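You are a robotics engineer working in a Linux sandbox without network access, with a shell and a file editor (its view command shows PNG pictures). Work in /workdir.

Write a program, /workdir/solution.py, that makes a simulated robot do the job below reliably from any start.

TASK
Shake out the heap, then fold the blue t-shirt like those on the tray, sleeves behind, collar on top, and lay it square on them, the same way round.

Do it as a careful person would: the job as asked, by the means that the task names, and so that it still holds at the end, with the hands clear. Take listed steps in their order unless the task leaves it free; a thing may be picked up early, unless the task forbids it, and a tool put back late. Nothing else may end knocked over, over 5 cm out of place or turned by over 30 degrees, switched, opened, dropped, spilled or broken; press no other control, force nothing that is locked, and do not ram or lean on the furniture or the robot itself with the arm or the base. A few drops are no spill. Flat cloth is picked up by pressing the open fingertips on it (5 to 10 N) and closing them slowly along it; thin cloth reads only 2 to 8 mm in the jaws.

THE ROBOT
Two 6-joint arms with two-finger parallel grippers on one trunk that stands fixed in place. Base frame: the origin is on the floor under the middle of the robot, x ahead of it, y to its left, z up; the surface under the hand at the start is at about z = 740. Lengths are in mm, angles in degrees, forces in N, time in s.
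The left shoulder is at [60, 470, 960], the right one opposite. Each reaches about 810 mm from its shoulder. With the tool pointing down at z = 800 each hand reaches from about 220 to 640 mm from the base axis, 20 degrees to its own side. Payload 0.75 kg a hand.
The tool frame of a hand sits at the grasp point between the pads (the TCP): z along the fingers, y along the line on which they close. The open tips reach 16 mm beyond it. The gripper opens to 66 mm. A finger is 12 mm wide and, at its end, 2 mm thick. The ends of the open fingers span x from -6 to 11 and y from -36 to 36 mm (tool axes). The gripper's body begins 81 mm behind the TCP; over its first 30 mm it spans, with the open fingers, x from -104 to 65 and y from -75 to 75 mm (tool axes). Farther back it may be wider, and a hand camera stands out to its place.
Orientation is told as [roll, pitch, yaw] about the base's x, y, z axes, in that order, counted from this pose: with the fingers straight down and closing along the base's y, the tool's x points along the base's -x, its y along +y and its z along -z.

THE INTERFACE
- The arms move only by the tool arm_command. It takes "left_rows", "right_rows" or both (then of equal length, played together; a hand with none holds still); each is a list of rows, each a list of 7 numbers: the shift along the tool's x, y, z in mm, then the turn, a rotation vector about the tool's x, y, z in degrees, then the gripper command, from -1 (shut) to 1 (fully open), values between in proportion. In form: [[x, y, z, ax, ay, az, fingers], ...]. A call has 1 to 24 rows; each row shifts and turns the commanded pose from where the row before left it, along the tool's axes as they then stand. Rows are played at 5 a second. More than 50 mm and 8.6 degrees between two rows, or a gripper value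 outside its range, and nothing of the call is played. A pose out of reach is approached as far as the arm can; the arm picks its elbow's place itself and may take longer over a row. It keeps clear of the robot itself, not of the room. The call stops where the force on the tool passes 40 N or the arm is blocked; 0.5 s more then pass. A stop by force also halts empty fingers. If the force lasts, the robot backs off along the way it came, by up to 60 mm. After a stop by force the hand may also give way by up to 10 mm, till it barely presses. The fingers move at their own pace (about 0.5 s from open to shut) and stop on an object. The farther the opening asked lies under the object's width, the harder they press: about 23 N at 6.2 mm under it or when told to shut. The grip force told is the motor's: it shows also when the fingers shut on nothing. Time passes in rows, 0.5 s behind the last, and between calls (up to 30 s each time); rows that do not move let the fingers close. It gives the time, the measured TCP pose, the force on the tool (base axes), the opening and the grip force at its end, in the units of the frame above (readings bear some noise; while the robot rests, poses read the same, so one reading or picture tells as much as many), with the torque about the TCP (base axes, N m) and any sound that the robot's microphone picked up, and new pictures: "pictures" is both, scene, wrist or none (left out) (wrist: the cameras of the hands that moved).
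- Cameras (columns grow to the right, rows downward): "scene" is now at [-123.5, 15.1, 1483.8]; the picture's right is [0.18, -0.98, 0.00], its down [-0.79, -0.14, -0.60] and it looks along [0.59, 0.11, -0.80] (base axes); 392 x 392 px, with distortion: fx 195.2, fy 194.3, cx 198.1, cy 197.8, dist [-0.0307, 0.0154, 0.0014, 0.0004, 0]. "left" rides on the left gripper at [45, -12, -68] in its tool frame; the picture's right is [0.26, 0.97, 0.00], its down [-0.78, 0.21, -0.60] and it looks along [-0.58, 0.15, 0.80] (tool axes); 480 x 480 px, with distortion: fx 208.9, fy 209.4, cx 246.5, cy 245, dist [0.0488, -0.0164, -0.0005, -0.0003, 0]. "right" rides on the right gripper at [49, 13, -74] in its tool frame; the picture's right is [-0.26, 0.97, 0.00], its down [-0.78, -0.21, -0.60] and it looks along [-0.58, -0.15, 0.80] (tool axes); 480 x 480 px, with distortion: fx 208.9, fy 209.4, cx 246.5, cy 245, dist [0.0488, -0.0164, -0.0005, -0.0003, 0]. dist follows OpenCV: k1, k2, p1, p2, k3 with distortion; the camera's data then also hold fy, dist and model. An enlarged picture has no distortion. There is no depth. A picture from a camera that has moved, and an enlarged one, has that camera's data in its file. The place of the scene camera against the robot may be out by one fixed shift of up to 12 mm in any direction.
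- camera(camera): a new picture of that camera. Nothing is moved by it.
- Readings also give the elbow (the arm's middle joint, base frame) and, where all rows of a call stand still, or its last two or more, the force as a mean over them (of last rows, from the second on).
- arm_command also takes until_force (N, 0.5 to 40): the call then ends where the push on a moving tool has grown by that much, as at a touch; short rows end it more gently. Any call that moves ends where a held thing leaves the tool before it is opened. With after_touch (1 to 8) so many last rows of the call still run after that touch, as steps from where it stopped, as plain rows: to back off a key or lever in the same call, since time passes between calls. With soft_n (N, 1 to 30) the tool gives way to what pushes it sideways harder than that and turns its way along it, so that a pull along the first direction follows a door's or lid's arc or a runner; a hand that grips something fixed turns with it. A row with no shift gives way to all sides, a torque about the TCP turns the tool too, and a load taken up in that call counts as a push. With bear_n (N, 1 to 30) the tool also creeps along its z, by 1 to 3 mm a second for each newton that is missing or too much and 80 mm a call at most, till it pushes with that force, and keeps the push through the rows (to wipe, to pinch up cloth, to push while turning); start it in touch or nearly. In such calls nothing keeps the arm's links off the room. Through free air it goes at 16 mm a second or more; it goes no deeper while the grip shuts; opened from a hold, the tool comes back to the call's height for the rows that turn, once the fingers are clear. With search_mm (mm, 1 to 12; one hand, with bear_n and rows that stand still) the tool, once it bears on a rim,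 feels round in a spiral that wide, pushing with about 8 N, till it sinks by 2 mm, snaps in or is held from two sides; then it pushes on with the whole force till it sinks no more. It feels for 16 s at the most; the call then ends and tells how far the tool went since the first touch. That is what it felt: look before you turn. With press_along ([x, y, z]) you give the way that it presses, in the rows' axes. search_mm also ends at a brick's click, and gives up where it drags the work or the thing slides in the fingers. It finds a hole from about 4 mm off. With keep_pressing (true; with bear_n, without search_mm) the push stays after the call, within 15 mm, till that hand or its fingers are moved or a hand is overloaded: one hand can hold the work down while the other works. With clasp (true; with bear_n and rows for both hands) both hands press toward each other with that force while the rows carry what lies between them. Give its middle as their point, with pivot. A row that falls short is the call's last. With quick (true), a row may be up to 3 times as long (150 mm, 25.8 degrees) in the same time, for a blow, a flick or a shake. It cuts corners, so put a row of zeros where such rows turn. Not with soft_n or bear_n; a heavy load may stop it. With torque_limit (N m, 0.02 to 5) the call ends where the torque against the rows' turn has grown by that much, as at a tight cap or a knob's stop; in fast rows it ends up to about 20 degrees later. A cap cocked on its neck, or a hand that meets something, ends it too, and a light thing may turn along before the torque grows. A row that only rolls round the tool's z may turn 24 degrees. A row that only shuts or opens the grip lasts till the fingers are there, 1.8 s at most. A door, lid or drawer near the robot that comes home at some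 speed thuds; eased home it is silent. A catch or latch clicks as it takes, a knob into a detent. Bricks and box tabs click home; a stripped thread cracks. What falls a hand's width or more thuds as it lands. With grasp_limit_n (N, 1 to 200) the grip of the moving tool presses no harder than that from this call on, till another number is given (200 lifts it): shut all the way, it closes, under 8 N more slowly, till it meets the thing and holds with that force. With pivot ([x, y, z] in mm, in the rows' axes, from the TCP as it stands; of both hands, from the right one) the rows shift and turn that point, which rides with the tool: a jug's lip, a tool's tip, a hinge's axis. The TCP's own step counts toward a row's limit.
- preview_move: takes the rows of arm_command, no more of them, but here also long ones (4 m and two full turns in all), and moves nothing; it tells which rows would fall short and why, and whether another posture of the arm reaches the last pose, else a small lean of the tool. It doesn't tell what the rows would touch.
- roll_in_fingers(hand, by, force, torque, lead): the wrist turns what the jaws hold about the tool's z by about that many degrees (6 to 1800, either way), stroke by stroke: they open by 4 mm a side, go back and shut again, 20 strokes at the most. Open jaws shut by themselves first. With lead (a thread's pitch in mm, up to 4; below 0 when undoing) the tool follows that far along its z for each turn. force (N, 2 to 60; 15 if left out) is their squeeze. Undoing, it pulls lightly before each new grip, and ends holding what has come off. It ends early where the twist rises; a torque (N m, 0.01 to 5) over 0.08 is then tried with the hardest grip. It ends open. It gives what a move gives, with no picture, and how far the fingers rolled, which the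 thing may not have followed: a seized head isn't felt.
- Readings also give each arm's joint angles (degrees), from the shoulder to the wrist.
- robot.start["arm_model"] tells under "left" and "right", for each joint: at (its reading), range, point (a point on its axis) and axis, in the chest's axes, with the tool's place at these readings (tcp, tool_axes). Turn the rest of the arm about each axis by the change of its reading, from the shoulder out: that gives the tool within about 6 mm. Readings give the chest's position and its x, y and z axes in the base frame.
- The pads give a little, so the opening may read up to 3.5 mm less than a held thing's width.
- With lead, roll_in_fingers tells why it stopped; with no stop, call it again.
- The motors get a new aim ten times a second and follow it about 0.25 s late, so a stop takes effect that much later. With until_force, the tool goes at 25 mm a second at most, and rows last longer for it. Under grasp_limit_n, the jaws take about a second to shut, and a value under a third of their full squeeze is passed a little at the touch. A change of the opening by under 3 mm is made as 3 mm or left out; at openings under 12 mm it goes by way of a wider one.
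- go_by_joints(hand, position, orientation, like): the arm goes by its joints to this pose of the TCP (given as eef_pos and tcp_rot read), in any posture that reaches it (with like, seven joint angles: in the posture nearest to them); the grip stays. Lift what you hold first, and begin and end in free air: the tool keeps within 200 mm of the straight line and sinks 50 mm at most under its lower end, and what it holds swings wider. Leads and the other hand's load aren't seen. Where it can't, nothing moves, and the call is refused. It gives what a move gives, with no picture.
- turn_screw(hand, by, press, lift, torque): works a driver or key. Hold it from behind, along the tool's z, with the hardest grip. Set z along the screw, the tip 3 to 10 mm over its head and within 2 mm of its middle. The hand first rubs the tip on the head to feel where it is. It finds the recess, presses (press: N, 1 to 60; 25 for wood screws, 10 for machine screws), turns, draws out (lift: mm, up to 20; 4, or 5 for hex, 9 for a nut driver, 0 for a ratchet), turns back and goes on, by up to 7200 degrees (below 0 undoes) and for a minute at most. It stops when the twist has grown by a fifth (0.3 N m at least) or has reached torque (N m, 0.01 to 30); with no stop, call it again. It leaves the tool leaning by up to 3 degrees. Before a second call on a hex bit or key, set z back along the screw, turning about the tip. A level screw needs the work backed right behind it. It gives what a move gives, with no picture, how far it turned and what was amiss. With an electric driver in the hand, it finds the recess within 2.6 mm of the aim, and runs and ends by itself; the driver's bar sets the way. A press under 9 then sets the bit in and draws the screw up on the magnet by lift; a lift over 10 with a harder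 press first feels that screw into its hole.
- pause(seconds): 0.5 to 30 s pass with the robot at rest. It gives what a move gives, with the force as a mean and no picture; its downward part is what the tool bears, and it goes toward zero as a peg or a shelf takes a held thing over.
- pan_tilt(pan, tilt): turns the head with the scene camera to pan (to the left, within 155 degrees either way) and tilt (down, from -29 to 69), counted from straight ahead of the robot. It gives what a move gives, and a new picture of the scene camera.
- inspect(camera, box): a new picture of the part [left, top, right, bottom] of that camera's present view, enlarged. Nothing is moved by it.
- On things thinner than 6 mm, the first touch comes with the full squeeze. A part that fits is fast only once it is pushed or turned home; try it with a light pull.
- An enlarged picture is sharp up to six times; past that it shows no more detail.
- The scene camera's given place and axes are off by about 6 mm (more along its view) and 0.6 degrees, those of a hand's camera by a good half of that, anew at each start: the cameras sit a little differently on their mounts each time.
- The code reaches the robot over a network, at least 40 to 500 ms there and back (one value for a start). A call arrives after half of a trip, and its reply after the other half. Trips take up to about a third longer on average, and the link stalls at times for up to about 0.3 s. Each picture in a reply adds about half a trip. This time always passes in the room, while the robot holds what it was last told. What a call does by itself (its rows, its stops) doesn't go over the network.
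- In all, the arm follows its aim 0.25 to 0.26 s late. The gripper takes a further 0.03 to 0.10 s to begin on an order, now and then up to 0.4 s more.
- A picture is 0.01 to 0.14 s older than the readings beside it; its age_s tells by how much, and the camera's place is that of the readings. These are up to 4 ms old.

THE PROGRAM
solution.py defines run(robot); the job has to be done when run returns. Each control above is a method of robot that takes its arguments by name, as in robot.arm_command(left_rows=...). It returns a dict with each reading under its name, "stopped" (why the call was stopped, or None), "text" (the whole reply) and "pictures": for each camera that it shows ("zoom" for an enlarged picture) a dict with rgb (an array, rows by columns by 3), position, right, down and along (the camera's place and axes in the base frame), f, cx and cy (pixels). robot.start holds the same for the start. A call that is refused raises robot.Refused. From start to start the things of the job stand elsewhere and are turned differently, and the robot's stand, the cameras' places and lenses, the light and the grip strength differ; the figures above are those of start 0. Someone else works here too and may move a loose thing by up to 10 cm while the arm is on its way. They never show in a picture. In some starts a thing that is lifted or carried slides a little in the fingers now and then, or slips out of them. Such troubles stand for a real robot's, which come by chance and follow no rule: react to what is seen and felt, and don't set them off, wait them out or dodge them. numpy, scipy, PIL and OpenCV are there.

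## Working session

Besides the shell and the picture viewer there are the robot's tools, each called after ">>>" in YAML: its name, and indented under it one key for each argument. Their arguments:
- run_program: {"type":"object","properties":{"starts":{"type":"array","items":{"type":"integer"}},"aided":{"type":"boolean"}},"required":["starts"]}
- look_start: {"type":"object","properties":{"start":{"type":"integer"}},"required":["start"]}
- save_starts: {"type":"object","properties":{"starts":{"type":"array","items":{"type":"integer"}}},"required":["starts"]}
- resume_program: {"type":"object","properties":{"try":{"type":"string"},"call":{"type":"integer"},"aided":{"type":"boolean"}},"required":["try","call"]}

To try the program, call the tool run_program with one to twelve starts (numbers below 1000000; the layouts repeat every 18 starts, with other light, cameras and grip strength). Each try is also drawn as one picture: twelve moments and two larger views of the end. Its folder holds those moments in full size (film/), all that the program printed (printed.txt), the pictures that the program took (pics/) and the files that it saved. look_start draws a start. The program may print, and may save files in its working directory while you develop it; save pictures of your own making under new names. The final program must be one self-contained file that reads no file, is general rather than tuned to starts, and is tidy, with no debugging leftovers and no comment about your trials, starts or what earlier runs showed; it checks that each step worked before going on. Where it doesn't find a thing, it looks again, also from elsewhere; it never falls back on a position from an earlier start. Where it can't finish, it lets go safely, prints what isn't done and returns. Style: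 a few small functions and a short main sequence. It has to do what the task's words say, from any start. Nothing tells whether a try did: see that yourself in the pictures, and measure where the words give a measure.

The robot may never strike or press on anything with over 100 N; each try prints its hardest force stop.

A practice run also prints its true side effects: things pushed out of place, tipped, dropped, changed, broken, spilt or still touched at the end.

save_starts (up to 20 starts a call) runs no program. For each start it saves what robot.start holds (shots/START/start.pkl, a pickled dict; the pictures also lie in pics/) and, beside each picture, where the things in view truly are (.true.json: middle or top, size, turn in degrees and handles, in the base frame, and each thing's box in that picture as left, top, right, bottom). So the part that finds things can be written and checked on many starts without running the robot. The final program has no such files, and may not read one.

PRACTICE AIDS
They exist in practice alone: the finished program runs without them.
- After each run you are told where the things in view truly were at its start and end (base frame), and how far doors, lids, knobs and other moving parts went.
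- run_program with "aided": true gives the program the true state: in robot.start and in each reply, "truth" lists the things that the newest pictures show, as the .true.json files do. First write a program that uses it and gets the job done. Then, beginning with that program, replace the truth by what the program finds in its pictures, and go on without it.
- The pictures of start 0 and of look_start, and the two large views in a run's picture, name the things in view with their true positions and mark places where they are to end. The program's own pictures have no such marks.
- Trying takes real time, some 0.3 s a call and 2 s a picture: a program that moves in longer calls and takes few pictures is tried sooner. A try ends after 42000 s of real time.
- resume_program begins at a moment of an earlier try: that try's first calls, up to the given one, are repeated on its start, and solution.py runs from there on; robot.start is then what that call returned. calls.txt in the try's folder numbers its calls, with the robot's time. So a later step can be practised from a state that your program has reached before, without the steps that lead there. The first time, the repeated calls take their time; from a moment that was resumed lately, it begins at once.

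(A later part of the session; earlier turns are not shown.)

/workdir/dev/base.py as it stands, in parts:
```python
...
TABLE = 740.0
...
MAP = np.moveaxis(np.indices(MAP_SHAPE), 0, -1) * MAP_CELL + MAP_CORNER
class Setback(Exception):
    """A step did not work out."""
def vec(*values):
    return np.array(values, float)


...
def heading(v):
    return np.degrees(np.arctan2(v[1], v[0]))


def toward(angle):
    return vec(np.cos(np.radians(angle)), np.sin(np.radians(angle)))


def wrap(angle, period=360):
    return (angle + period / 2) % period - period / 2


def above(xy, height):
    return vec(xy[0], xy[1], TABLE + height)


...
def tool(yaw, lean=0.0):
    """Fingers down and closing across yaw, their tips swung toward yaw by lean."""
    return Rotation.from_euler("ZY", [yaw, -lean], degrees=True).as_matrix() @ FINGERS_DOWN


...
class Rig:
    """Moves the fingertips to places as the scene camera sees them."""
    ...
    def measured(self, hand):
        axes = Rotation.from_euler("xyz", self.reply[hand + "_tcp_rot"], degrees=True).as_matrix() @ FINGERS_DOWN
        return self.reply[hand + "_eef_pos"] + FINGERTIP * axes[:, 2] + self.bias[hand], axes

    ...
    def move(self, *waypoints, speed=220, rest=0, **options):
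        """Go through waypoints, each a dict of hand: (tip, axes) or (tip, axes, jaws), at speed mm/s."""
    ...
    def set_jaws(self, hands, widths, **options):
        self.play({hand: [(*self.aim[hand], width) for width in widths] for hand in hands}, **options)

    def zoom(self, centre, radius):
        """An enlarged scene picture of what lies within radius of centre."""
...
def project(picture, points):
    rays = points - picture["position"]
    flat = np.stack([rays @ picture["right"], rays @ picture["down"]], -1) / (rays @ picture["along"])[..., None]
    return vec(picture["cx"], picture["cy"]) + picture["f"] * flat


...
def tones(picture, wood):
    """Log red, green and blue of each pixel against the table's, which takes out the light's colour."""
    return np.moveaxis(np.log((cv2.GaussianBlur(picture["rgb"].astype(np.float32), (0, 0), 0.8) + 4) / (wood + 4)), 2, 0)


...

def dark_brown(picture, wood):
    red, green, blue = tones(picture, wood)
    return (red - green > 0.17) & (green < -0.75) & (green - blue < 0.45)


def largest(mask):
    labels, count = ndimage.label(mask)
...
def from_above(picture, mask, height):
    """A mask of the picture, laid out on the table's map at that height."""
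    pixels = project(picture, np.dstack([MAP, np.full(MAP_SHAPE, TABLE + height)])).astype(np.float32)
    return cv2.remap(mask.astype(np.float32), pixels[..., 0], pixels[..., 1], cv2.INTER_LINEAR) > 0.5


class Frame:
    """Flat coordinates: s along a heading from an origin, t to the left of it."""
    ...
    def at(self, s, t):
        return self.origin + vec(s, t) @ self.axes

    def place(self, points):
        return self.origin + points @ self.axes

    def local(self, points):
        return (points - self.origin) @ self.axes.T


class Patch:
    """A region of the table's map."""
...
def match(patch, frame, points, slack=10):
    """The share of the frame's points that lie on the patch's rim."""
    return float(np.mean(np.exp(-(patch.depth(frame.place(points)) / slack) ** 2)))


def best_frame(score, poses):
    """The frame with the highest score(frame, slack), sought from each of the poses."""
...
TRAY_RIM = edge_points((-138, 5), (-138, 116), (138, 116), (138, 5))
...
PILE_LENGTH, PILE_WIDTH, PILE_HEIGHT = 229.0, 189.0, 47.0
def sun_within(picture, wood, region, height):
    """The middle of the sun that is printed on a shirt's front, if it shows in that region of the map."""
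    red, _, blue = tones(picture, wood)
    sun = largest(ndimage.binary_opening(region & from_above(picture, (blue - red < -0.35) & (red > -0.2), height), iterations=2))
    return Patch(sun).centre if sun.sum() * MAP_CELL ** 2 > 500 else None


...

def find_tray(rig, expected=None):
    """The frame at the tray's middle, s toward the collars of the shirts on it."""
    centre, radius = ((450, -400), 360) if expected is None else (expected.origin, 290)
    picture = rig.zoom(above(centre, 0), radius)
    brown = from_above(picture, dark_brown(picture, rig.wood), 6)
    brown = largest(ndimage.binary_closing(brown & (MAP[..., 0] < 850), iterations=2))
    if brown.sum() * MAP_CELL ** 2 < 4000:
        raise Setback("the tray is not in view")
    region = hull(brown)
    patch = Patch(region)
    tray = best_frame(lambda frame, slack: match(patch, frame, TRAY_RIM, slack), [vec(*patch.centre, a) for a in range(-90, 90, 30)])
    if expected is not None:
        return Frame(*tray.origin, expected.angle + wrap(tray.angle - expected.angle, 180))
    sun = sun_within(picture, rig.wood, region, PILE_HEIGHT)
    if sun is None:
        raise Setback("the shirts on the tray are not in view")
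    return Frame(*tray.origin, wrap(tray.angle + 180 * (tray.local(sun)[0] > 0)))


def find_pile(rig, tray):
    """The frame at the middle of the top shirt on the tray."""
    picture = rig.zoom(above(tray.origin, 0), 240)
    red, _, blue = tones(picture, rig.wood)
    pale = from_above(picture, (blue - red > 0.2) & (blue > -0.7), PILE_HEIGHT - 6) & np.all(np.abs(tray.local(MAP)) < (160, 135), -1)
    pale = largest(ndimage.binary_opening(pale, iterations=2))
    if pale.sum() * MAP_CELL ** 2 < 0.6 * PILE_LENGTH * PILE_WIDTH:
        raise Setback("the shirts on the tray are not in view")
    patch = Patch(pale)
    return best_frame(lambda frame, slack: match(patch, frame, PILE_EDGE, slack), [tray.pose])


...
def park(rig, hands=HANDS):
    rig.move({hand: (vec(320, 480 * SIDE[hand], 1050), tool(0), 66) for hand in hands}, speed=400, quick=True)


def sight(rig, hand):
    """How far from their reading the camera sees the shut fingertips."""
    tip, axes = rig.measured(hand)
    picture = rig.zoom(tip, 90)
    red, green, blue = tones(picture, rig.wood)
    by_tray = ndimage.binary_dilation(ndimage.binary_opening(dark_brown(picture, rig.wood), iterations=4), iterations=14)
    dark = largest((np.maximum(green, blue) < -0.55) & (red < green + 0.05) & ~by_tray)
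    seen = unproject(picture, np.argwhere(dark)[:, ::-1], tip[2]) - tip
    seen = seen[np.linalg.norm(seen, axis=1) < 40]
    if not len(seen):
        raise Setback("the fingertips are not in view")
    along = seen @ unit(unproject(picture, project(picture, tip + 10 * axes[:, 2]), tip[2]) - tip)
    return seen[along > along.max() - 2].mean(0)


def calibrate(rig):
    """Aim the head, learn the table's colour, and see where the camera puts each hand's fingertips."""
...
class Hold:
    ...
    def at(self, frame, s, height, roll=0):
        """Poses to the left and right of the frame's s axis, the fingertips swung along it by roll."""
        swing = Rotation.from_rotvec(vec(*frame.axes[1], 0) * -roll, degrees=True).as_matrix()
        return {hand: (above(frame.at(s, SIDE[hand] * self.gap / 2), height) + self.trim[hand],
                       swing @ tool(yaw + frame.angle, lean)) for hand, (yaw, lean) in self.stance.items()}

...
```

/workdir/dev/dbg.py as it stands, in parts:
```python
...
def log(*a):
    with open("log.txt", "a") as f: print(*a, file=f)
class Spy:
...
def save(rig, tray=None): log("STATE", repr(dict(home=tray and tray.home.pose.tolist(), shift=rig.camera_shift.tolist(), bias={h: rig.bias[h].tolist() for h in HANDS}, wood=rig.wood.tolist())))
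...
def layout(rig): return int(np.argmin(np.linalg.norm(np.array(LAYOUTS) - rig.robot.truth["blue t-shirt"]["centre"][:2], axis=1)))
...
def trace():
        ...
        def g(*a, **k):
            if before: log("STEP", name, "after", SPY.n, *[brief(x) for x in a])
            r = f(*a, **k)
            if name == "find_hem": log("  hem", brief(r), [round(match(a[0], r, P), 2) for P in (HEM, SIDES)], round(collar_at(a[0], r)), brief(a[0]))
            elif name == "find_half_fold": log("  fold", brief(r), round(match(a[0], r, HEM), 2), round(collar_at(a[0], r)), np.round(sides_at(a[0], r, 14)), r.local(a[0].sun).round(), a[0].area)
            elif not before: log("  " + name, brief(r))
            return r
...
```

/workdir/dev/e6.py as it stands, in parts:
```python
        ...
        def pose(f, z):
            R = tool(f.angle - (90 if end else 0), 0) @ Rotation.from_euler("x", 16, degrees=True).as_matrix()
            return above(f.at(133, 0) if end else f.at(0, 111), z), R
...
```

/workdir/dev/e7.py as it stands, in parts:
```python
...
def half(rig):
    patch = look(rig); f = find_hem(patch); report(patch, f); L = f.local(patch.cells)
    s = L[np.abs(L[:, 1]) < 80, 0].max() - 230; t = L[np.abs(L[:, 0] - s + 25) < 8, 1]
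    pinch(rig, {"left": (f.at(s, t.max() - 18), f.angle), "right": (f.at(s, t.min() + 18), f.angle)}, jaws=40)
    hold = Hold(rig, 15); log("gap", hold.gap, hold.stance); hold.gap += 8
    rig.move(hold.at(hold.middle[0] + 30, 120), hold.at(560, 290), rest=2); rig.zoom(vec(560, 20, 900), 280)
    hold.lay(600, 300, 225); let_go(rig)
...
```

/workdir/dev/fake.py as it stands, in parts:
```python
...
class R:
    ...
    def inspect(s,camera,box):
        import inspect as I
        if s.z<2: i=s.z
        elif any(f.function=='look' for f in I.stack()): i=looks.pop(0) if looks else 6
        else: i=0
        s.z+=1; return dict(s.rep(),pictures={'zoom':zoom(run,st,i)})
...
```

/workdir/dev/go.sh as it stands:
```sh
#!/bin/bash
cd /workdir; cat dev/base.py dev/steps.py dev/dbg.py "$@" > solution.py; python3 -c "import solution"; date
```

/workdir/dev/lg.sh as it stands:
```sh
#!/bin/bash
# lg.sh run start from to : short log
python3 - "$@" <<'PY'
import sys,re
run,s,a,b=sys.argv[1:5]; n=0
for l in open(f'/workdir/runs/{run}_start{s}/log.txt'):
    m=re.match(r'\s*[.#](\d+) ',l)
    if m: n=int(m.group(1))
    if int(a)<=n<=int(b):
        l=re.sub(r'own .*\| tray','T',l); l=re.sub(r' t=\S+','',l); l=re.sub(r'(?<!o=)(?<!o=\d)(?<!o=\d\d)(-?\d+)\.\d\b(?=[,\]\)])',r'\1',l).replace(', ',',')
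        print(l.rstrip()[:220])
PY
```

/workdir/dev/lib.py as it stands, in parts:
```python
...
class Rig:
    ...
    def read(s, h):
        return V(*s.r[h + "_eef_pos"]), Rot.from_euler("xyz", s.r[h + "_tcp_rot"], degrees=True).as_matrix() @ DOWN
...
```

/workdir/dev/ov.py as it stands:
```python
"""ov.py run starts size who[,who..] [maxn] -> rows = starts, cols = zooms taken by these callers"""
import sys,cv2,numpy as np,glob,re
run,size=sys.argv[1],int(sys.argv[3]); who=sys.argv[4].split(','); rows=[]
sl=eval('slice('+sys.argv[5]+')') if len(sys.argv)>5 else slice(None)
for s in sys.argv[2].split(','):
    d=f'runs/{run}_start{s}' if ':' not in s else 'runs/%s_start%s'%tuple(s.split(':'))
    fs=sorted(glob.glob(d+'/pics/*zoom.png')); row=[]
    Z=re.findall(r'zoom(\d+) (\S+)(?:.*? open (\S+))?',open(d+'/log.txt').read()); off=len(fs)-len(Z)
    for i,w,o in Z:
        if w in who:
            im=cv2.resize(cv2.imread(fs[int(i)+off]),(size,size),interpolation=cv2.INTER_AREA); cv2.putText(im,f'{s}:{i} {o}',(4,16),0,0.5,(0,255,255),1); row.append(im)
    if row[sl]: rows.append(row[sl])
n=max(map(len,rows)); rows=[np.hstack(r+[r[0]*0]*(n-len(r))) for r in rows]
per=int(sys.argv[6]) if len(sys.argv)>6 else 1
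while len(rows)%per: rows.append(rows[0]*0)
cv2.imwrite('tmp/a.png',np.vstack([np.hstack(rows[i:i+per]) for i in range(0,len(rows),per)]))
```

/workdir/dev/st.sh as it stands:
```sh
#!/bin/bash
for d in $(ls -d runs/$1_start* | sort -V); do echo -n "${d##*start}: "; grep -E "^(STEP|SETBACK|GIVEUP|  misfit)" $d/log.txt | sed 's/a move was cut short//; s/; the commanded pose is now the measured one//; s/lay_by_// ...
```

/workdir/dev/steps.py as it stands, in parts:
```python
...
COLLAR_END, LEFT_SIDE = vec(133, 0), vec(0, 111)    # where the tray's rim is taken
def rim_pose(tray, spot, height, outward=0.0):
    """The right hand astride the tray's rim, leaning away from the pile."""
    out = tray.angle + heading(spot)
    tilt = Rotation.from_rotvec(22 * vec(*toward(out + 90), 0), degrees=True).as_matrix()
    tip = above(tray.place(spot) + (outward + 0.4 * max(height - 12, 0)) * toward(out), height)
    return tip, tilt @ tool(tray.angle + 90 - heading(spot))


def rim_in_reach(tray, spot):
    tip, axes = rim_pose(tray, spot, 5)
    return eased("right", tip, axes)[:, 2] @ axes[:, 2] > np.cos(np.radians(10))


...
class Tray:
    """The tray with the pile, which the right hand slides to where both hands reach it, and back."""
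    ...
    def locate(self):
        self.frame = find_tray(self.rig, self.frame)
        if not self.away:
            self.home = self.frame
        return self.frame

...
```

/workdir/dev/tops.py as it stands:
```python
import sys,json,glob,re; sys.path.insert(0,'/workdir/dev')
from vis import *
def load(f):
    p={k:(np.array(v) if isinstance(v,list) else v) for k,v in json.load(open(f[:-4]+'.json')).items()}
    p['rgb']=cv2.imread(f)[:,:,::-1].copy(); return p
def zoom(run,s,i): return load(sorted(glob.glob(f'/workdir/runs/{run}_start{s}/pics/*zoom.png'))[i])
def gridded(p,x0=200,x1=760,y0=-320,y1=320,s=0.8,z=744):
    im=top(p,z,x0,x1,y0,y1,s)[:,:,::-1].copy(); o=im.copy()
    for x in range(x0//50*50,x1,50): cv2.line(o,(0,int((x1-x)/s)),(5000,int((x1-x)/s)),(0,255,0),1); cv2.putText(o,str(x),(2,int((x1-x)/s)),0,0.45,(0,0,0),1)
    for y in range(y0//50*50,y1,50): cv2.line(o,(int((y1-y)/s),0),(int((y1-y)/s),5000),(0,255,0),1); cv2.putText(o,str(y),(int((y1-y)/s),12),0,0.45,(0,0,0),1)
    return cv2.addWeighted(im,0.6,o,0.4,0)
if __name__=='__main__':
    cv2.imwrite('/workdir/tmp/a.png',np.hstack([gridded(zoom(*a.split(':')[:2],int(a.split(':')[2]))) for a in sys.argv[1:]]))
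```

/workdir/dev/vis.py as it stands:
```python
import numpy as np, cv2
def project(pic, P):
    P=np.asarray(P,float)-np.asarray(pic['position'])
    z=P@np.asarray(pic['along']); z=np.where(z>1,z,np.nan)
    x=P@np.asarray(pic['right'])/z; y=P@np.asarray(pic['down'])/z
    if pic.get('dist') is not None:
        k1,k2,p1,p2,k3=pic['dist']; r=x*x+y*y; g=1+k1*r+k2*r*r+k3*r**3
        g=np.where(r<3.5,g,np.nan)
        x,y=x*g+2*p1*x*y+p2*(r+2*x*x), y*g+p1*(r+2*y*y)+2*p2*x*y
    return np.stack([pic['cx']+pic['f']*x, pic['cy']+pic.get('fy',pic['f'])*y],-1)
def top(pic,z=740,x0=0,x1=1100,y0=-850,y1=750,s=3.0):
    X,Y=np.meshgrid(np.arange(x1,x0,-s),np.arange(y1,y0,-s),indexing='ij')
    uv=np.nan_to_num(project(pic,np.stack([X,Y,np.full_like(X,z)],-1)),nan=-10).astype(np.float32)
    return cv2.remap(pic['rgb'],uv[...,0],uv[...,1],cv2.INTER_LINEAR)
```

```bash
cd /workdir
python3 - <<'EOF'
s=open('/workdir/dev/base.py').read()
a=s.index('def find_tray'); b=s.index('def find_pile')
s=s[:a]+'''def tray_edge(picture, wood):
    """The pixels at which the dark brown tray borders on the table."""
    red, green, blue = tones(picture, wood)
    brown = ndimage.binary_opening((red - green > 0.17) & (green < -0.75) & (green - blue < 0.45))
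    table = ndimage.binary_opening((np.abs(red - green) < 0.15) & (np.abs(green - blue) < 0.3), iterations=2)
    return brown & ndimage.binary_dilation(table, iterations=4)


def find_tray(rig, expected=None):
    """The frame at the tray's middle, s toward the collars of the shirts on it."""
    centre, radius = ((450, -400), 360) if expected is None else (expected.origin, 310)
    picture = rig.zoom(above(centre, 0), radius)
    sun = sun_within(picture, rig.wood, np.linalg.norm(MAP - centre, axis=-1) < radius - 90, PILE_HEIGHT)
    edge = from_above(picture, tray_edge(picture, rig.wood), 6)
    if edge.sum() < 100 or (expected is None and sun is None):
        raise Setback("the tray is not in view")
    patch = Patch(edge)
    poses = [] if expected is None else [expected.pose]
    if sun is not None:
        angles = range(-180, 180, 30) if expected is None else expected.angle + vec(-25, 0, 25)
        poses += [vec(*sun + 30 * toward(angle), angle) for angle in angles]
    tray = best_frame(lambda frame, slack: match(patch, frame, TRAY_RIM, slack), poses)
    if match(patch, tray, TRAY_RIM) < 0.25:
        raise Setback("the tray is not in view")
    ahead = heading(tray.origin - sun) if expected is None else expected.angle
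    find_tray.m = match(patch, tray, TRAY_RIM)
    return Frame(*tray.origin, ahead + wrap(tray.angle - ahead, 180))


'''+s[b:]
open('/workdir/dev/base.py','w').write(s)
EOF
cat > dev/t_tray2.py <<'EOF'
import sys; sys.path.insert(0,'/workdir/dev')
from base import *
from tops import load
import re,glob,time
from multiprocessing import Pool
class G: pass
def one(d):
    out=[]; L=open(d+'/log.txt').read(); m=re.search("STATE (.*)",L); fs=sorted(glob.glob(d+'/pics/*zoom.png')); rng=np.random.default_rng(0)
    if m: st=eval(m.group(1))
    else:
        h=load(d+'/pics/001_scene.png'); spots=np.array([above(xy,0) for xy in itertools.product(range(300,700,20),range(-250,350,20))]); c,r=np.round(project(h,spots)).astype(int).T
        st=dict(wood=np.median(h['rgb'][r,c],0),shift=np.mean([eval(x) for x in re.findall(r'  sight (.*)',L)[:2]],0))
    for k,l in enumerate([l for l in L.split('\n') if re.search(r'zoom\d+ find_tray',l)]):
        i=int(re.search(r'zoom(\d+)',l).group(1)); p=load(fs[i]); p['position']=p['position']-st['shift']; T=eval(l.split('| tray')[1])
        if not T: continue
        f=Frame(*T[0][0][:2],T[0][1]+90); g=G(); g.wood=vec(*st['wood']); g.zoom=lambda *a:p; t=time.time()
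        try:
            F=find_tray(g,None if k==0 else Frame(*f.pose+rng.uniform(-1,1,3)*(60,60,25))); out.append((d[5:],i,*f.local(F.origin),wrap(F.angle-f.angle),match(Patch(from_above(p,tray_edge(p,g.wood),6)),F,TRAY_RIM),time.time()-t))
        except Setback: out.append((d[5:],i,99,99,99,0,0))
    return out
R=sum(Pool(8).map(one,sorted(sum([glob.glob(f'runs/{r}_start*') for r in sys.argv[1].split(',')],[]))),[]); A=np.array([r[2:] for r in R])
ok=(np.abs(A[:,:2]).max(1)<18)&(np.abs(A[:,2])<4); print(len(A),A[ok].mean(0).round(2),A[ok].std(0).round(2),np.sort(A[ok,3])[:10].round(2))
ims=[]
for r,o in zip(R,ok):
    if not o or r[5]<0.4:
        print(r[:2],np.round(r[2:6],2)); d='runs/'+r[0]; p=load(sorted(glob.glob(d+'/pics/*zoom.png'))[r[1]]); m=re.search("STATE (.*)",open(d+'/log.txt').read()); im=p['rgb'][:,:,::-1].copy()
        if m: im[tray_edge(p,vec(*eval(m.group(1))['wood']))]=(0,255,0)
        ims.append(cv2.resize(im,(280,280)))
ims=ims[:12]
while len(ims)%6: ims.append(ims[0]*0)
if ims: cv2.imwrite('tmp/a.png',np.vstack([np.hstack(ims[i:i+6]) for i in range(0,len(ims),6)]))
EOF
python3 dev/t_tray2.py 015,016,017 | head -40
```

```text
345 [ 6.53 -3.28  0.08  0.65  0.33] [3.84 7.04 0.64 0.1  0.1 ] [0.33 0.38 0.42 0.43 0.43 0.43 0.45 0.45 0.45 0.45]
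('015_start11', 2) [  5.17 -27.44  -0.14   0.76]
('015_start11', 8) [ -0.31 -26.11  -0.87   0.76]
('015_start11', 10) [ -2.09 -24.     1.29   0.75]
('015_start11', 23) [ -4.78 -18.65  -0.41   0.59]
('015_start11', 24) [ -4.46 -20.61  -0.59   0.59]
('017_start8', 23) [ 4.54  3.19 -1.72  0.33]
('017_start9', 2) [  1.94 -20.54   0.2    0.62]
('017_start9', 7) [  2.08 -20.17   0.14   0.66]
('017_start9', 8) [  1.98 -20.41  -0.03   0.68]
('017_start9', 10) [ 1.640e+00 -2.017e+01  1.000e-02  6.800e-01]
('017_start9', 19) [9.12 5.67 0.69 0.38]
```

```bash
cd /workdir && python3 - <<'EOF'
s=open('/workdir/dev/base.py').read()
s=s.replace('''def dark_brown(picture, wood):
    red, green, blue = tones(picture, wood)
    return (red - green > 0.17) & (green < -0.75) & (green - blue < 0.45)


''','')
s=s.replace('''    by_tray = ndimage.binary_dilation(ndimage.binary_opening(dark_brown(picture, rig.wood), iterations=4), iterations=14)
''','').replace(" & ~by_tray","")
open('/workdir/dev/base.py','w').write(s)
EOF
cat > dev/e12.py <<'EOF'
def wrist_pics(rig, tray, spot):
    f = tray.locate()
    rig.move({"right": (*rim_pose(f, spot, 140, -20), 30)}, speed=400, quick=True)
    for h in (75, 45):
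        rig.move({"right": rim_pose(f, spot, h, 12)}, rest=2)
        rig.robot.inspect(camera="right", box=[126, 60, 366, 300]); log("WRIST", repr(dict(f=f.pose.tolist(), spot=spot.tolist(), tip=(rig.measured("right")[0] - rig.bias["right"]).tolist())))
    rig.move({"right": rim_pose(f, spot, 140, -20)}); park(rig, ["right"])
def run(robot):
    t0 = time.time(); rig = Rig(Spy(robot)); trace()
    try:
        calibrate(rig); tray = Tray(rig); save(rig, tray)
        wrist_pics(rig, tray, LEFT_SIDE)
        if rim_in_reach(tray.frame, COLLAR_END): wrist_pics(rig, tray, COLLAR_END)
        f = tray.frame
        if layout(rig) in (8, 7, 5):
            T = rig.robot.truth["linen tray"]; g = Frame(*(vec(*T["centre"]) + rig.bias["right"])[:2], T["yaw"] + 90); o = {8: -11, 7: -16, 5: -22}[layout(rig)]
            rig.move({"right": (*rim_pose(g, COLLAR_END, 140, -20), 26)}, speed=400, quick=True)
            rig.move({"right": rim_pose(g, COLLAR_END, 60, o)}, {"right": rim_pose(g, COLLAR_END, 10, o)}, speed=80)
            rig.set_jaws(["right"], [26] * 5, bear_n=5); rig.zoom(above(f.origin, 30), 200)
            rig.set_jaws(["right"], [0]); rig.zoom(above(f.origin, 30), 200); rig.set_jaws(["right"], [16])
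            rig.move({"right": rim_pose(g, COLLAR_END, 70, o)}); rig.zoom(above(f.origin, 30), 200)
        elif layout(rig) in (0, 3):
            ax = tool(0)
            rig.move({"right": (above(f.origin, 130), ax, 40)}, {"right": (above(f.origin, 55), ax)})
            rig.set_jaws(["right"], [40] * 4, bear_n=6); rig.set_jaws(["right"], [26, 14, 0], bear_n=6); rig.zoom(above(f.origin, 30), 200)
            rig.move({"right": (above(f.origin, 100), ax)}); rig.zoom(above(f.origin, 30), 200)
    except Setback as e: log("GIVEUP", e)
EOF
dev/go.sh dev/e12.py
```

```text
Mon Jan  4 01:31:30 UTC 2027
```

>>> run_program:
  starts: [0,3,5,7,8,17]
  aided: true

```text
start 0: the program ran to its end; ended at 26 s after 28 calls; force stops 0; side effects: none; picture: runs/018_start0/film.png
truly, at the start (base frame, mm): blue t-shirt middle [459.0, 52.0, 774.0], its own corners (two of the hem, then the upper outer ends) [[384.0, 78.0, 741.0], [453.0, 58.0, 741.0], [461.0, -58.0, 741.0], [442.0, 143.0, 741.0]], the middle of its top edge [529.0, -6.0, 748.0], 20% lying open
truly, at the end (base frame, mm): blue t-shirt middle [459.0, 52.0, 774.0], its own corners (two of the hem, then the upper outer ends) [[384.0, 78.0, 741.0], [453.0, 58.0, 741.0], [461.0, -58.0, 741.0], [442.0, 143.0, 741.0]], the middle of its top edge [529.0, -6.0, 748.0], 20% lying open; folded white t-shirt middle [306.0, -460.0, 776.0], turned -100.0 degrees; folded yellow t-shirt middle [316.0, -466.0, 755.0], turned -103.0 degrees; linen tray middle [312.0, -463.0, 746.0], turned -102.0 degrees

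start 3: the program ran to its end; ended at 27 s after 28 calls; force stops 0; side effects: none; picture: runs/018_start3/film.png
truly, at the start (base frame, mm): blue t-shirt middle [464.0, 125.0, 774.0], its own corners (two of the hem, then the upper outer ends) [[386.0, 106.0, 741.0], [455.0, 127.0, 741.0], [526.0, 35.0, 741.0], [398.0, 192.0, 741.0]], the middle of its top edge [554.0, 115.0, 748.0], 20% lying open; folded white t-shirt middle [441.0, -440.0, 776.0], turned -65.0 degrees; folded yellow t-shirt middle [448.0, -433.0, 755.0], turned -68.0 degrees; linen tray middle [443.0, -434.0, 746.0], turned -67.0 degrees
truly, at the end (base frame, mm): blue t-shirt middle [464.0, 125.0, 774.0], its own corners (two of the hem, then the upper outer ends) [[386.0, 106.0, 741.0], [455.0, 127.0, 741.0], [526.0, 35.0, 741.0], [398.0, 192.0, 741.0]], the middle of its top edge [554.0, 115.0, 748.0], 20% lying open; folded white t-shirt middle [438.0, -426.0, 776.0], turned -64.0 degrees; folded yellow t-shirt middle [445.0, -421.0, 755.0], turned -66.0 degrees; linen tray middle [443.0, -434.0, 746.0], turned -67.0 degrees

start 5: the program ran to its end; ended at 29 s after 31 calls; force stops 0; side effects: none; picture: runs/018_start5/film.png
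truly, at the start (base frame, mm): blue t-shirt middle [372.0, 30.0, 774.0], its own corners (two of the hem, then the upper outer ends) [[293.0, 18.0, 741.0], [364.0, 33.0, 741.0], [427.0, -65.0, 741.0], [313.0, 103.0, 741.0]], the middle of its top edge [461.0, 13.0, 748.0], 20% lying open; folded white t-shirt middle [395.0, -456.0, 776.0], turned -77.0 degrees; folded yellow t-shirt middle [406.0, -443.0, 755.0], turned -80.0 degrees; linen tray middle [399.0, -450.0, 746.0], turned -79.0 degrees
truly, at the end (base frame, mm): blue t-shirt middle [372.0, 30.0, 774.0], its own corners (two of the hem, then the upper outer ends) [[293.0, 18.0, 741.0], [364.0, 33.0, 741.0], [427.0, -65.0, 741.0], [313.0, 103.0, 741.0]], the middle of its top edge [461.0, 13.0, 748.0], 20% lying open; folded yellow t-shirt middle [412.0, -443.0, 755.0], turned -80.0 degrees; folded white t-shirt middle [386.0, -457.0, 776.0], turned -79.0 degrees; linen tray middle [398.0, -451.0, 746.0], turned -79.0 degrees

start 7: the program ran to its end; ended at 30 s after 31 calls; force stops 0; side effects: none; picture: runs/018_start7/film.png
truly, at the start (base frame, mm): blue t-shirt middle [368.0, 77.0, 774.0], its own corners (two of the hem, then the upper outer ends) [[288.0, 75.0, 741.0], [360.0, 81.0, 741.0], [409.0, -25.0, 741.0], [318.0, 157.0, 741.0]], the middle of its top edge [454.0, 48.0, 748.0], 20% lying open
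truly, at the end (base frame, mm): blue t-shirt middle [368.0, 77.0, 774.0], its own corners (two of the hem, then the upper outer ends) [[288.0, 75.0, 741.0], [360.0, 81.0, 741.0], [409.0, -25.0, 741.0], [318.0, 157.0, 741.0]], the middle of its top edge [454.0, 48.0, 748.0], 20% lying open; folded white t-shirt middle [386.0, -469.0, 776.0], turned -82.0 degrees; folded yellow t-shirt middle [394.0, -464.0, 755.0], turned -85.0 degrees; linen tray middle [390.0, -464.0, 746.0], turned -83.0 degrees

start 8: the program ran to its end; ended at 39 s after 31 calls; force stops 0; side effects: none; picture: runs/018_start8/film.png
truly, at the start (base frame, mm): blue t-shirt middle [412.0, 107.0, 774.0], its own corners (two of the hem, then the upper outer ends) [[345.0, 62.0, 741.0], [403.0, 106.0, 741.0], [501.0, 43.0, 741.0], [327.0, 148.0, 741.0]], the middle of its top edge [500.0, 128.0, 748.0], 20% lying open
truly, at the end (base frame, mm): blue t-shirt middle [412.0, 107.0, 774.0], its own corners (two of the hem, then the upper outer ends) [[345.0, 62.0, 741.0], [403.0, 106.0, 741.0], [501.0, 43.0, 741.0], [327.0, 148.0, 741.0]], the middle of its top edge [500.0, 128.0, 748.0], 20% lying open; folded yellow t-shirt middle [362.0, -419.0, 755.0], turned -89.0 degrees; folded white t-shirt middle [352.0, -421.0, 776.0], turned -86.0 degrees; linen tray middle [357.0, -416.0, 746.0], turned -88.0 degrees

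start 17: the program ran to its end; ended at 13 s after 14 calls; force stops 0; side effects: none; picture: runs/018_start17/film.png
truly, at the start (base frame, mm): blue t-shirt middle [518.0, 25.0, 774.0], its own corners (two of the hem, then the upper outer ends) [[439.0, 12.0, 741.0], [510.0, 28.0, 741.0], [573.0, -70.0, 741.0], [459.0, 97.0, 741.0]], the middle of its top edge [607.0, 8.0, 748.0], 20% lying open
truly, at the end (base frame, mm): blue t-shirt middle [518.0, 25.0, 774.0], its own corners (two of the hem, then the upper outer ends) [[439.0, 12.0, 741.0], [510.0, 28.0, 741.0], [573.0, -70.0, 741.0], [459.0, 97.0, 741.0]], the middle of its top edge [607.0, 8.0, 748.0], 20% lying open; folded white t-shirt middle [544.0, -417.0, 776.0], turned -97.0 degrees; folded yellow t-shirt middle [554.0, -417.0, 755.0], turned -99.0 degrees; linen tray middle [550.0, -413.0, 746.0], turned -98.0 degrees
```

```bash
cd /workdir && dev/st.sh 018; python3 dev/ov.py 018 0,3,5,7,8,17 250 run; for s in 0 8 7 5; do dev/lg.sh 018 $s 25 40 | grep -v "^ *[a-zW]"; done
```

```text
0: 
3: 
5: 
7: 
8: 
17: 
  .25 bear r [324,-471,800] [0,-0,-0] F[0,-1,5] J[2,33,-2] o=0.0
#26 zoom9 run T [([312,-463,746],-102),([307,-460,775],-100)]
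  .27  r [313,-470,848] [0,1,0] F[-0,-0,-4] J[0,46,0] o=0.0
#28 zoom10 run T [([312,-463,746],-102),([306,-460,776],-100)]
  .25 bear r [497,-407,769] [21,-0,91] F[6,-0,7] J[3,78,-86] o=25.7
#26 zoom9 run T [([365,-416,746],-88),([360,-420,776],-86)]
  .27  r [496,-407,767] [21,-1,91] F[6,0,8] J[3,78,-86] o=0.0
#28 zoom10 run T [([357,-416,746],-88),([352,-421,776],-86)]
  .29  r [493,-407,765] [21,-1,91] F[2,0,2] J[3,78,-86] o=16.1
  .30  r [504,-409,803] [24,-0,92] F[0,-0,-3] J[2,88,-86] o=16.1
#31 zoom11 run T [([357,-416,746],-88),([352,-421,776],-86)]
  .25 bear r [517,-444,773] [21,-0,96] F[-6,-0,7] J[-1,82,-94] o=26.1
#26 zoom9 run T [([390,-464,746],-83),([385,-469,776],-82)]
  .27  r [516,-444,769] [21,-1,96] F[1,-0,2] J[0,82,-94] o=0.0
#28 zoom10 run T [([390,-464,746],-83),([390,-469,776],-82)]
  .29  r [516,-444,769] [21,-0,96] F[-1,-0,2] J[0,82,-94] o=15.9
  .30  r [530,-446,813] [23,-0,96] F[-7,-1,-0] J[-1,92,-94] o=15.9
#31 zoom11 run T [([390,-464,746],-83),([386,-469,776],-82)]
  .25 bear r [520,-421,779] [20,-0,101] F[-5,-1,6] J[-1,83,-94] o=25.8
#26 zoom9 run T [([399,-450,746],-79),([389,-457,776],-78)]
  .27  r [520,-421,780] [21,-0,101] F[-4,0,8] J[-1,83,-94] o=0.0
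#28 zoom10 run T [([399,-450,746],-79),([402,-454,803],-78)]
  .29  r [519,-421,780] [21,-0,101] F[-4,-1,8] J[-1,84,-94] o=16.2
  .30  r [532,-424,816] [23,-0,101] F[-11,-0,1] J[-2,93,-94] o=16.0
#31 zoom11 run T [([398,-451,746],-79),([386,-457,776],-79)]
```

View /workdir/tmp/a.png

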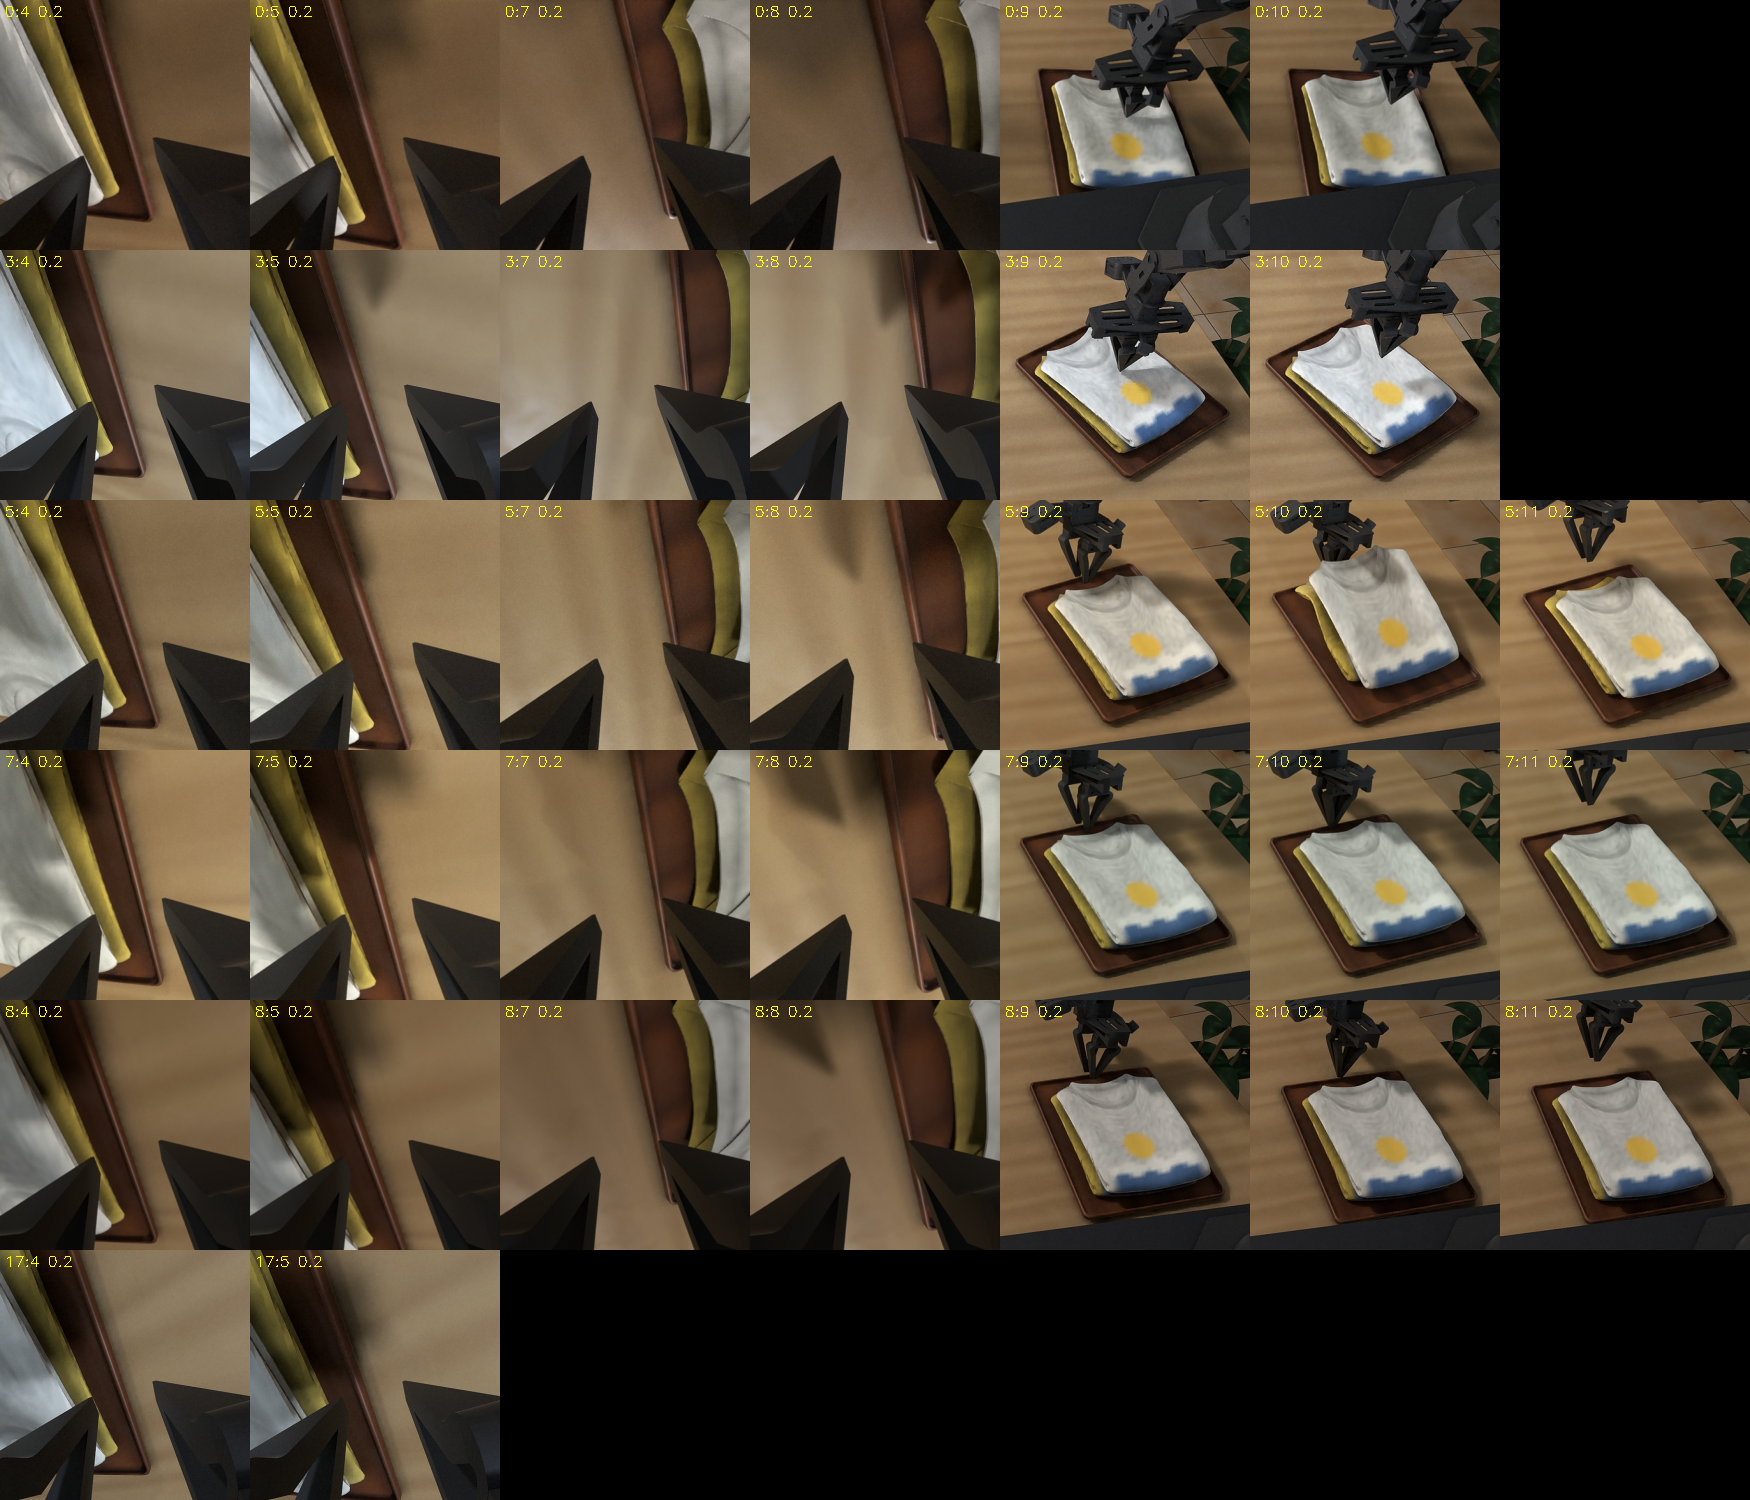

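```bash
cd /workdir && cat > dev/t_rim.py <<'EOF'
import sys; sys.path.insert(0,'/workdir/dev')
from base import *
from tops import load
import re,glob
def edge(picture, rim, ahead):
    across = np.arange(-55.0, 56)
    points = rim.origin + across[:, None, None] * rim.axes[0] + np.arange(-4, 36, 2)[:, None] * ahead
    pixels = project(picture, np.dstack([points, np.full(points.shape[:2], TABLE+3)])).astype(np.float32)
    green = np.median(np.log(cv2.remap(picture["rgb"][..., 1], pixels, None, cv2.INTER_LINEAR, borderMode=cv2.BORDER_REPLICATE) + 30.0), 1)
    rise = ndimage.correlate1d(green, np.r_[[-1] * 10, 0, [1] * 10] / 10, mode="nearest")
    return across[rise.argmax()], rise.max(), np.max(rise[np.abs(across-across[rise.argmax()])>14])
for d in sorted(glob.glob('runs/018*')):
    L=open(d+'/log.txt').read(); fs=sorted(glob.glob(d+'/pics/*zoom.png'))
    for i,T,W in re.findall(r'zoom(\d+) .*\| tray (.*)\nWRIST (.*)',L):
        T=eval(T); W=eval(W); p=load(fs[int(i)]); f=Frame(*W['f']); spot=vec(*W['spot']); g=Frame(*T[0][0][:2],T[0][1]+90)
        rim=Frame(*f.place(spot),f.angle+heading(spot)); e,r,r2=edge(p,rim,-toward(f.angle+90-heading(spot)))
        print(d[9:],i,spot,e,round(r,2),round(r2,2),'edge in true frame',g.local(rim.at(e,0)).round(1))
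EOF
python3 dev/t_rim.py; grep -A12 '"linen tray"' shots/5/pics/000_scene.true.json | tr -d '\n ' | cut -c1-300
```

```text
start0 4 [  0. 111.] 10.0 0.46 0.34 edge in true frame [ 13.1 113.4]
start0 5 [  0. 111.] 8.0 0.43 0.35 edge in true frame [ 13.1 111.4]
start0 7 [133.   0.] -3.0 0.41 0.17 edge in true frame [143.7  -6.1]
start0 8 [133.   0.] -4.0 0.42 0.16 edge in true frame [142.7  -6.1]
start17 4 [  0. 111.] 0.0 0.52 0.41 edge in true frame [  9.5 106.6]
start17 5 [  0. 111.] 4.0 0.65 0.33 edge in true frame [  9.4 110.6]
start3 4 [  0. 111.] 3.0 0.45 0.29 edge in true frame [  9.  111.9]
start3 5 [  0. 111.] 5.0 0.5 0.23 edge in true frame [  9.  113.9]
start3 7 [133.   0.] -5.0 0.55 0.19 edge in true frame [138.   -1.1]
start3 8 [133.   0.] -5.0 0.55 0.25 edge in true frame [138.   -1.1]
start5 4 [  0. 111.] -47.0 0.4 0.4 edge in true frame [ 9.8 52. ]
start5 5 [  0. 111.] 7.0 0.43 0.36 edge in true frame [  8.8 106. ]
start5 7 [133.   0.] -15.0 0.48 0.1 edge in true frame [130.2 -11.3]
start5 8 [133.   0.] -14.0 0.57 0.07 edge in true frame [131.2 -11.3]
start7 4 [  0. 111.] 19.0 0.51 0.28 edge in true frame [  9.3 117.5]
start7 5 [  0. 111.] 19.0 0.72 0.6 edge in true frame [  9.3 117.5]
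start7 7 [133.   0.] -6.0 0.46 0.11 edge in true frame [135.6 -14.8]
start7 8 [133.   0.] -6.0 0.53 0.15 edge in true frame [135.6 -14.8]
start8 4 [  0. 111.] 4.0 0.45 0.36 edge in true frame [  4.2 104.6]
start8 5 [  0. 111.] 8.0 0.65 0.28 edge in true frame [  4.1 108.6]
start8 7 [133.   0.] -6.0 0.44 0.14 edge in true frame [132.3 -11.6]
start8 8 [133.   0.] -5.0 0.45 0.15 edge in true frame [133.3 -11.6]
{"time_s":0.0,"things":[{"name":"bluet-shirt","centre":[372.0,30.0,774.0],"corners":[[270.0,78.0,746.0],[430.0,-81.0,752.0],[472.0,-21.0,776.0],[295.0,123.0,744.0]],"top_z":857.0,"own_corners":[[293.0,18.0,741.0],[364.0,33.0,741.0],[427.0,-65.0,741.0],[313.0,103.0,741.0]],"lies_open":0.2,"neck":[461
```

```bash
cd /workdir && sed -i 's/    green = np.median(np.log(cv2.remap(picture\["rgb"\]\[..., 1\], pixels, None, cv2.INTER_LINEAR, borderMode=cv2.BORDER_REPLICATE) + 30.0), 1)/    green = np.median(np.log(cv2.remap(picture["rgb"], pixels, None, cv2.INTER_LINEAR, borderMode=cv2.BORDER_REPLICATE) + 12.0) @ (-1.5, 2.5, 0), 1)/; s/np.arange(-4, 36, 2)/np.arange(0, 40, 2)/' dev/t_rim.py && python3 dev/t_rim.py | awk '{printf "%s | ", $0} NR%2==0{print ""}' | sed 's/edge in true frame//g; s/  */ /g'; python3 dev/ov.py 017 3,5,6,7,9,10 330 lay_on_pile None 6
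```

```text
start0 4 [ 0. 111.] 10.0 0.72 0.38 [ 13.1 113.4] | start0 5 [ 0. 111.] 8.0 0.61 0.42 [ 13.1 111.4] | 
start0 7 [133. 0.] -3.0 0.82 0.17 [143.7 -6.1] | start0 8 [133. 0.] -5.0 0.82 0.22 [141.7 -6.1] | 
start17 4 [ 0. 111.] 0.0 0.99 0.53 [ 9.5 106.6] | start17 5 [ 0. 111.] 4.0 1.08 0.45 [ 9.4 110.6] | 
start3 4 [ 0. 111.] 3.0 0.86 0.32 [ 9. 111.9] | start3 5 [ 0. 111.] 5.0 0.95 0.25 [ 9. 113.9] | 
start3 7 [133. 0.] -5.0 1.0 0.21 [138. -1.1] | start3 8 [133. 0.] -5.0 1.0 0.31 [138. -1.1] | 
start5 4 [ 0. 111.] 4.0 0.75 0.47 [ 8.9 103. ] | start5 5 [ 0. 111.] 7.0 0.79 0.41 [ 8.8 106. ] | 
start5 7 [133. 0.] -15.0 0.9 0.11 [130.2 -11.3] | start5 8 [133. 0.] -14.0 1.0 0.12 [131.2 -11.3] | 
start7 4 [ 0. 111.] 19.0 0.89 0.29 [ 9.3 117.5] | start7 5 [ 0. 111.] 19.0 1.17 0.69 [ 9.3 117.5] | 
start7 7 [133. 0.] -6.0 0.86 0.16 [135.6 -14.8] | start7 8 [133. 0.] -7.0 0.94 0.22 [134.6 -14.8] | 
start8 4 [ 0. 111.] 4.0 0.91 0.53 [ 4.2 104.6] | start8 5 [ 0. 111.] 7.0 1.16 0.39 [ 4.2 107.6] | 
start8 7 [133. 0.] -6.0 0.92 0.18 [132.3 -11.6] | start8 8 [133. 0.] -5.0 0.9 0.18 [133.3 -11.6] | 
```

View /workdir/tmp/a.png

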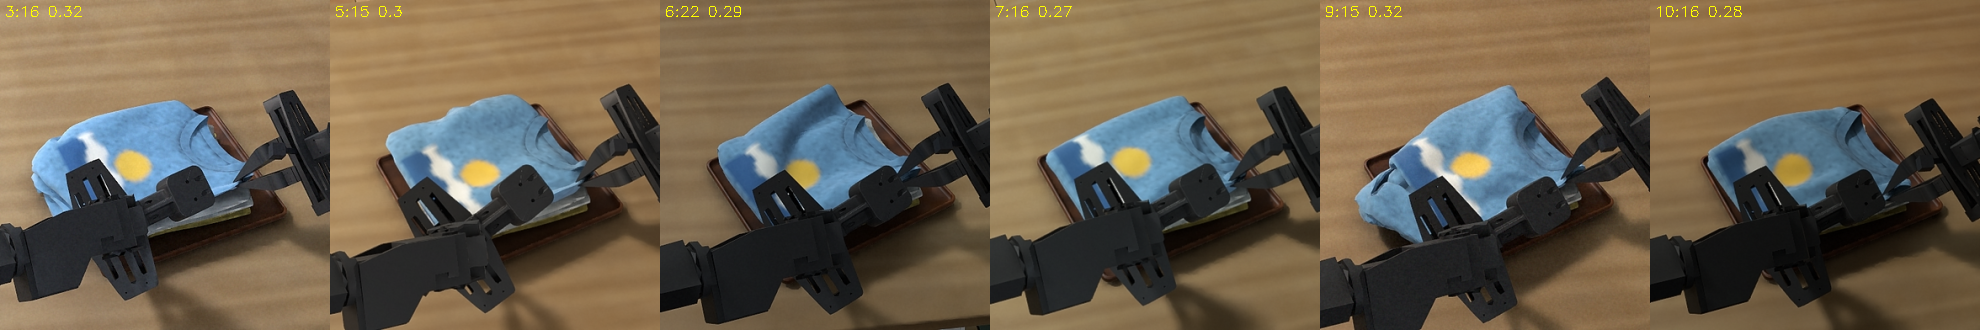

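```bash
cd /workdir && python3 -c "
import cv2,numpy as np
a=cv2.imread('runs/017_start13/film.png'); print(a.shape); h=a.shape[0]; cv2.imwrite('tmp/a.png',a[int(h*0.55):])"
```

```text
(1000, 1280, 3)
```

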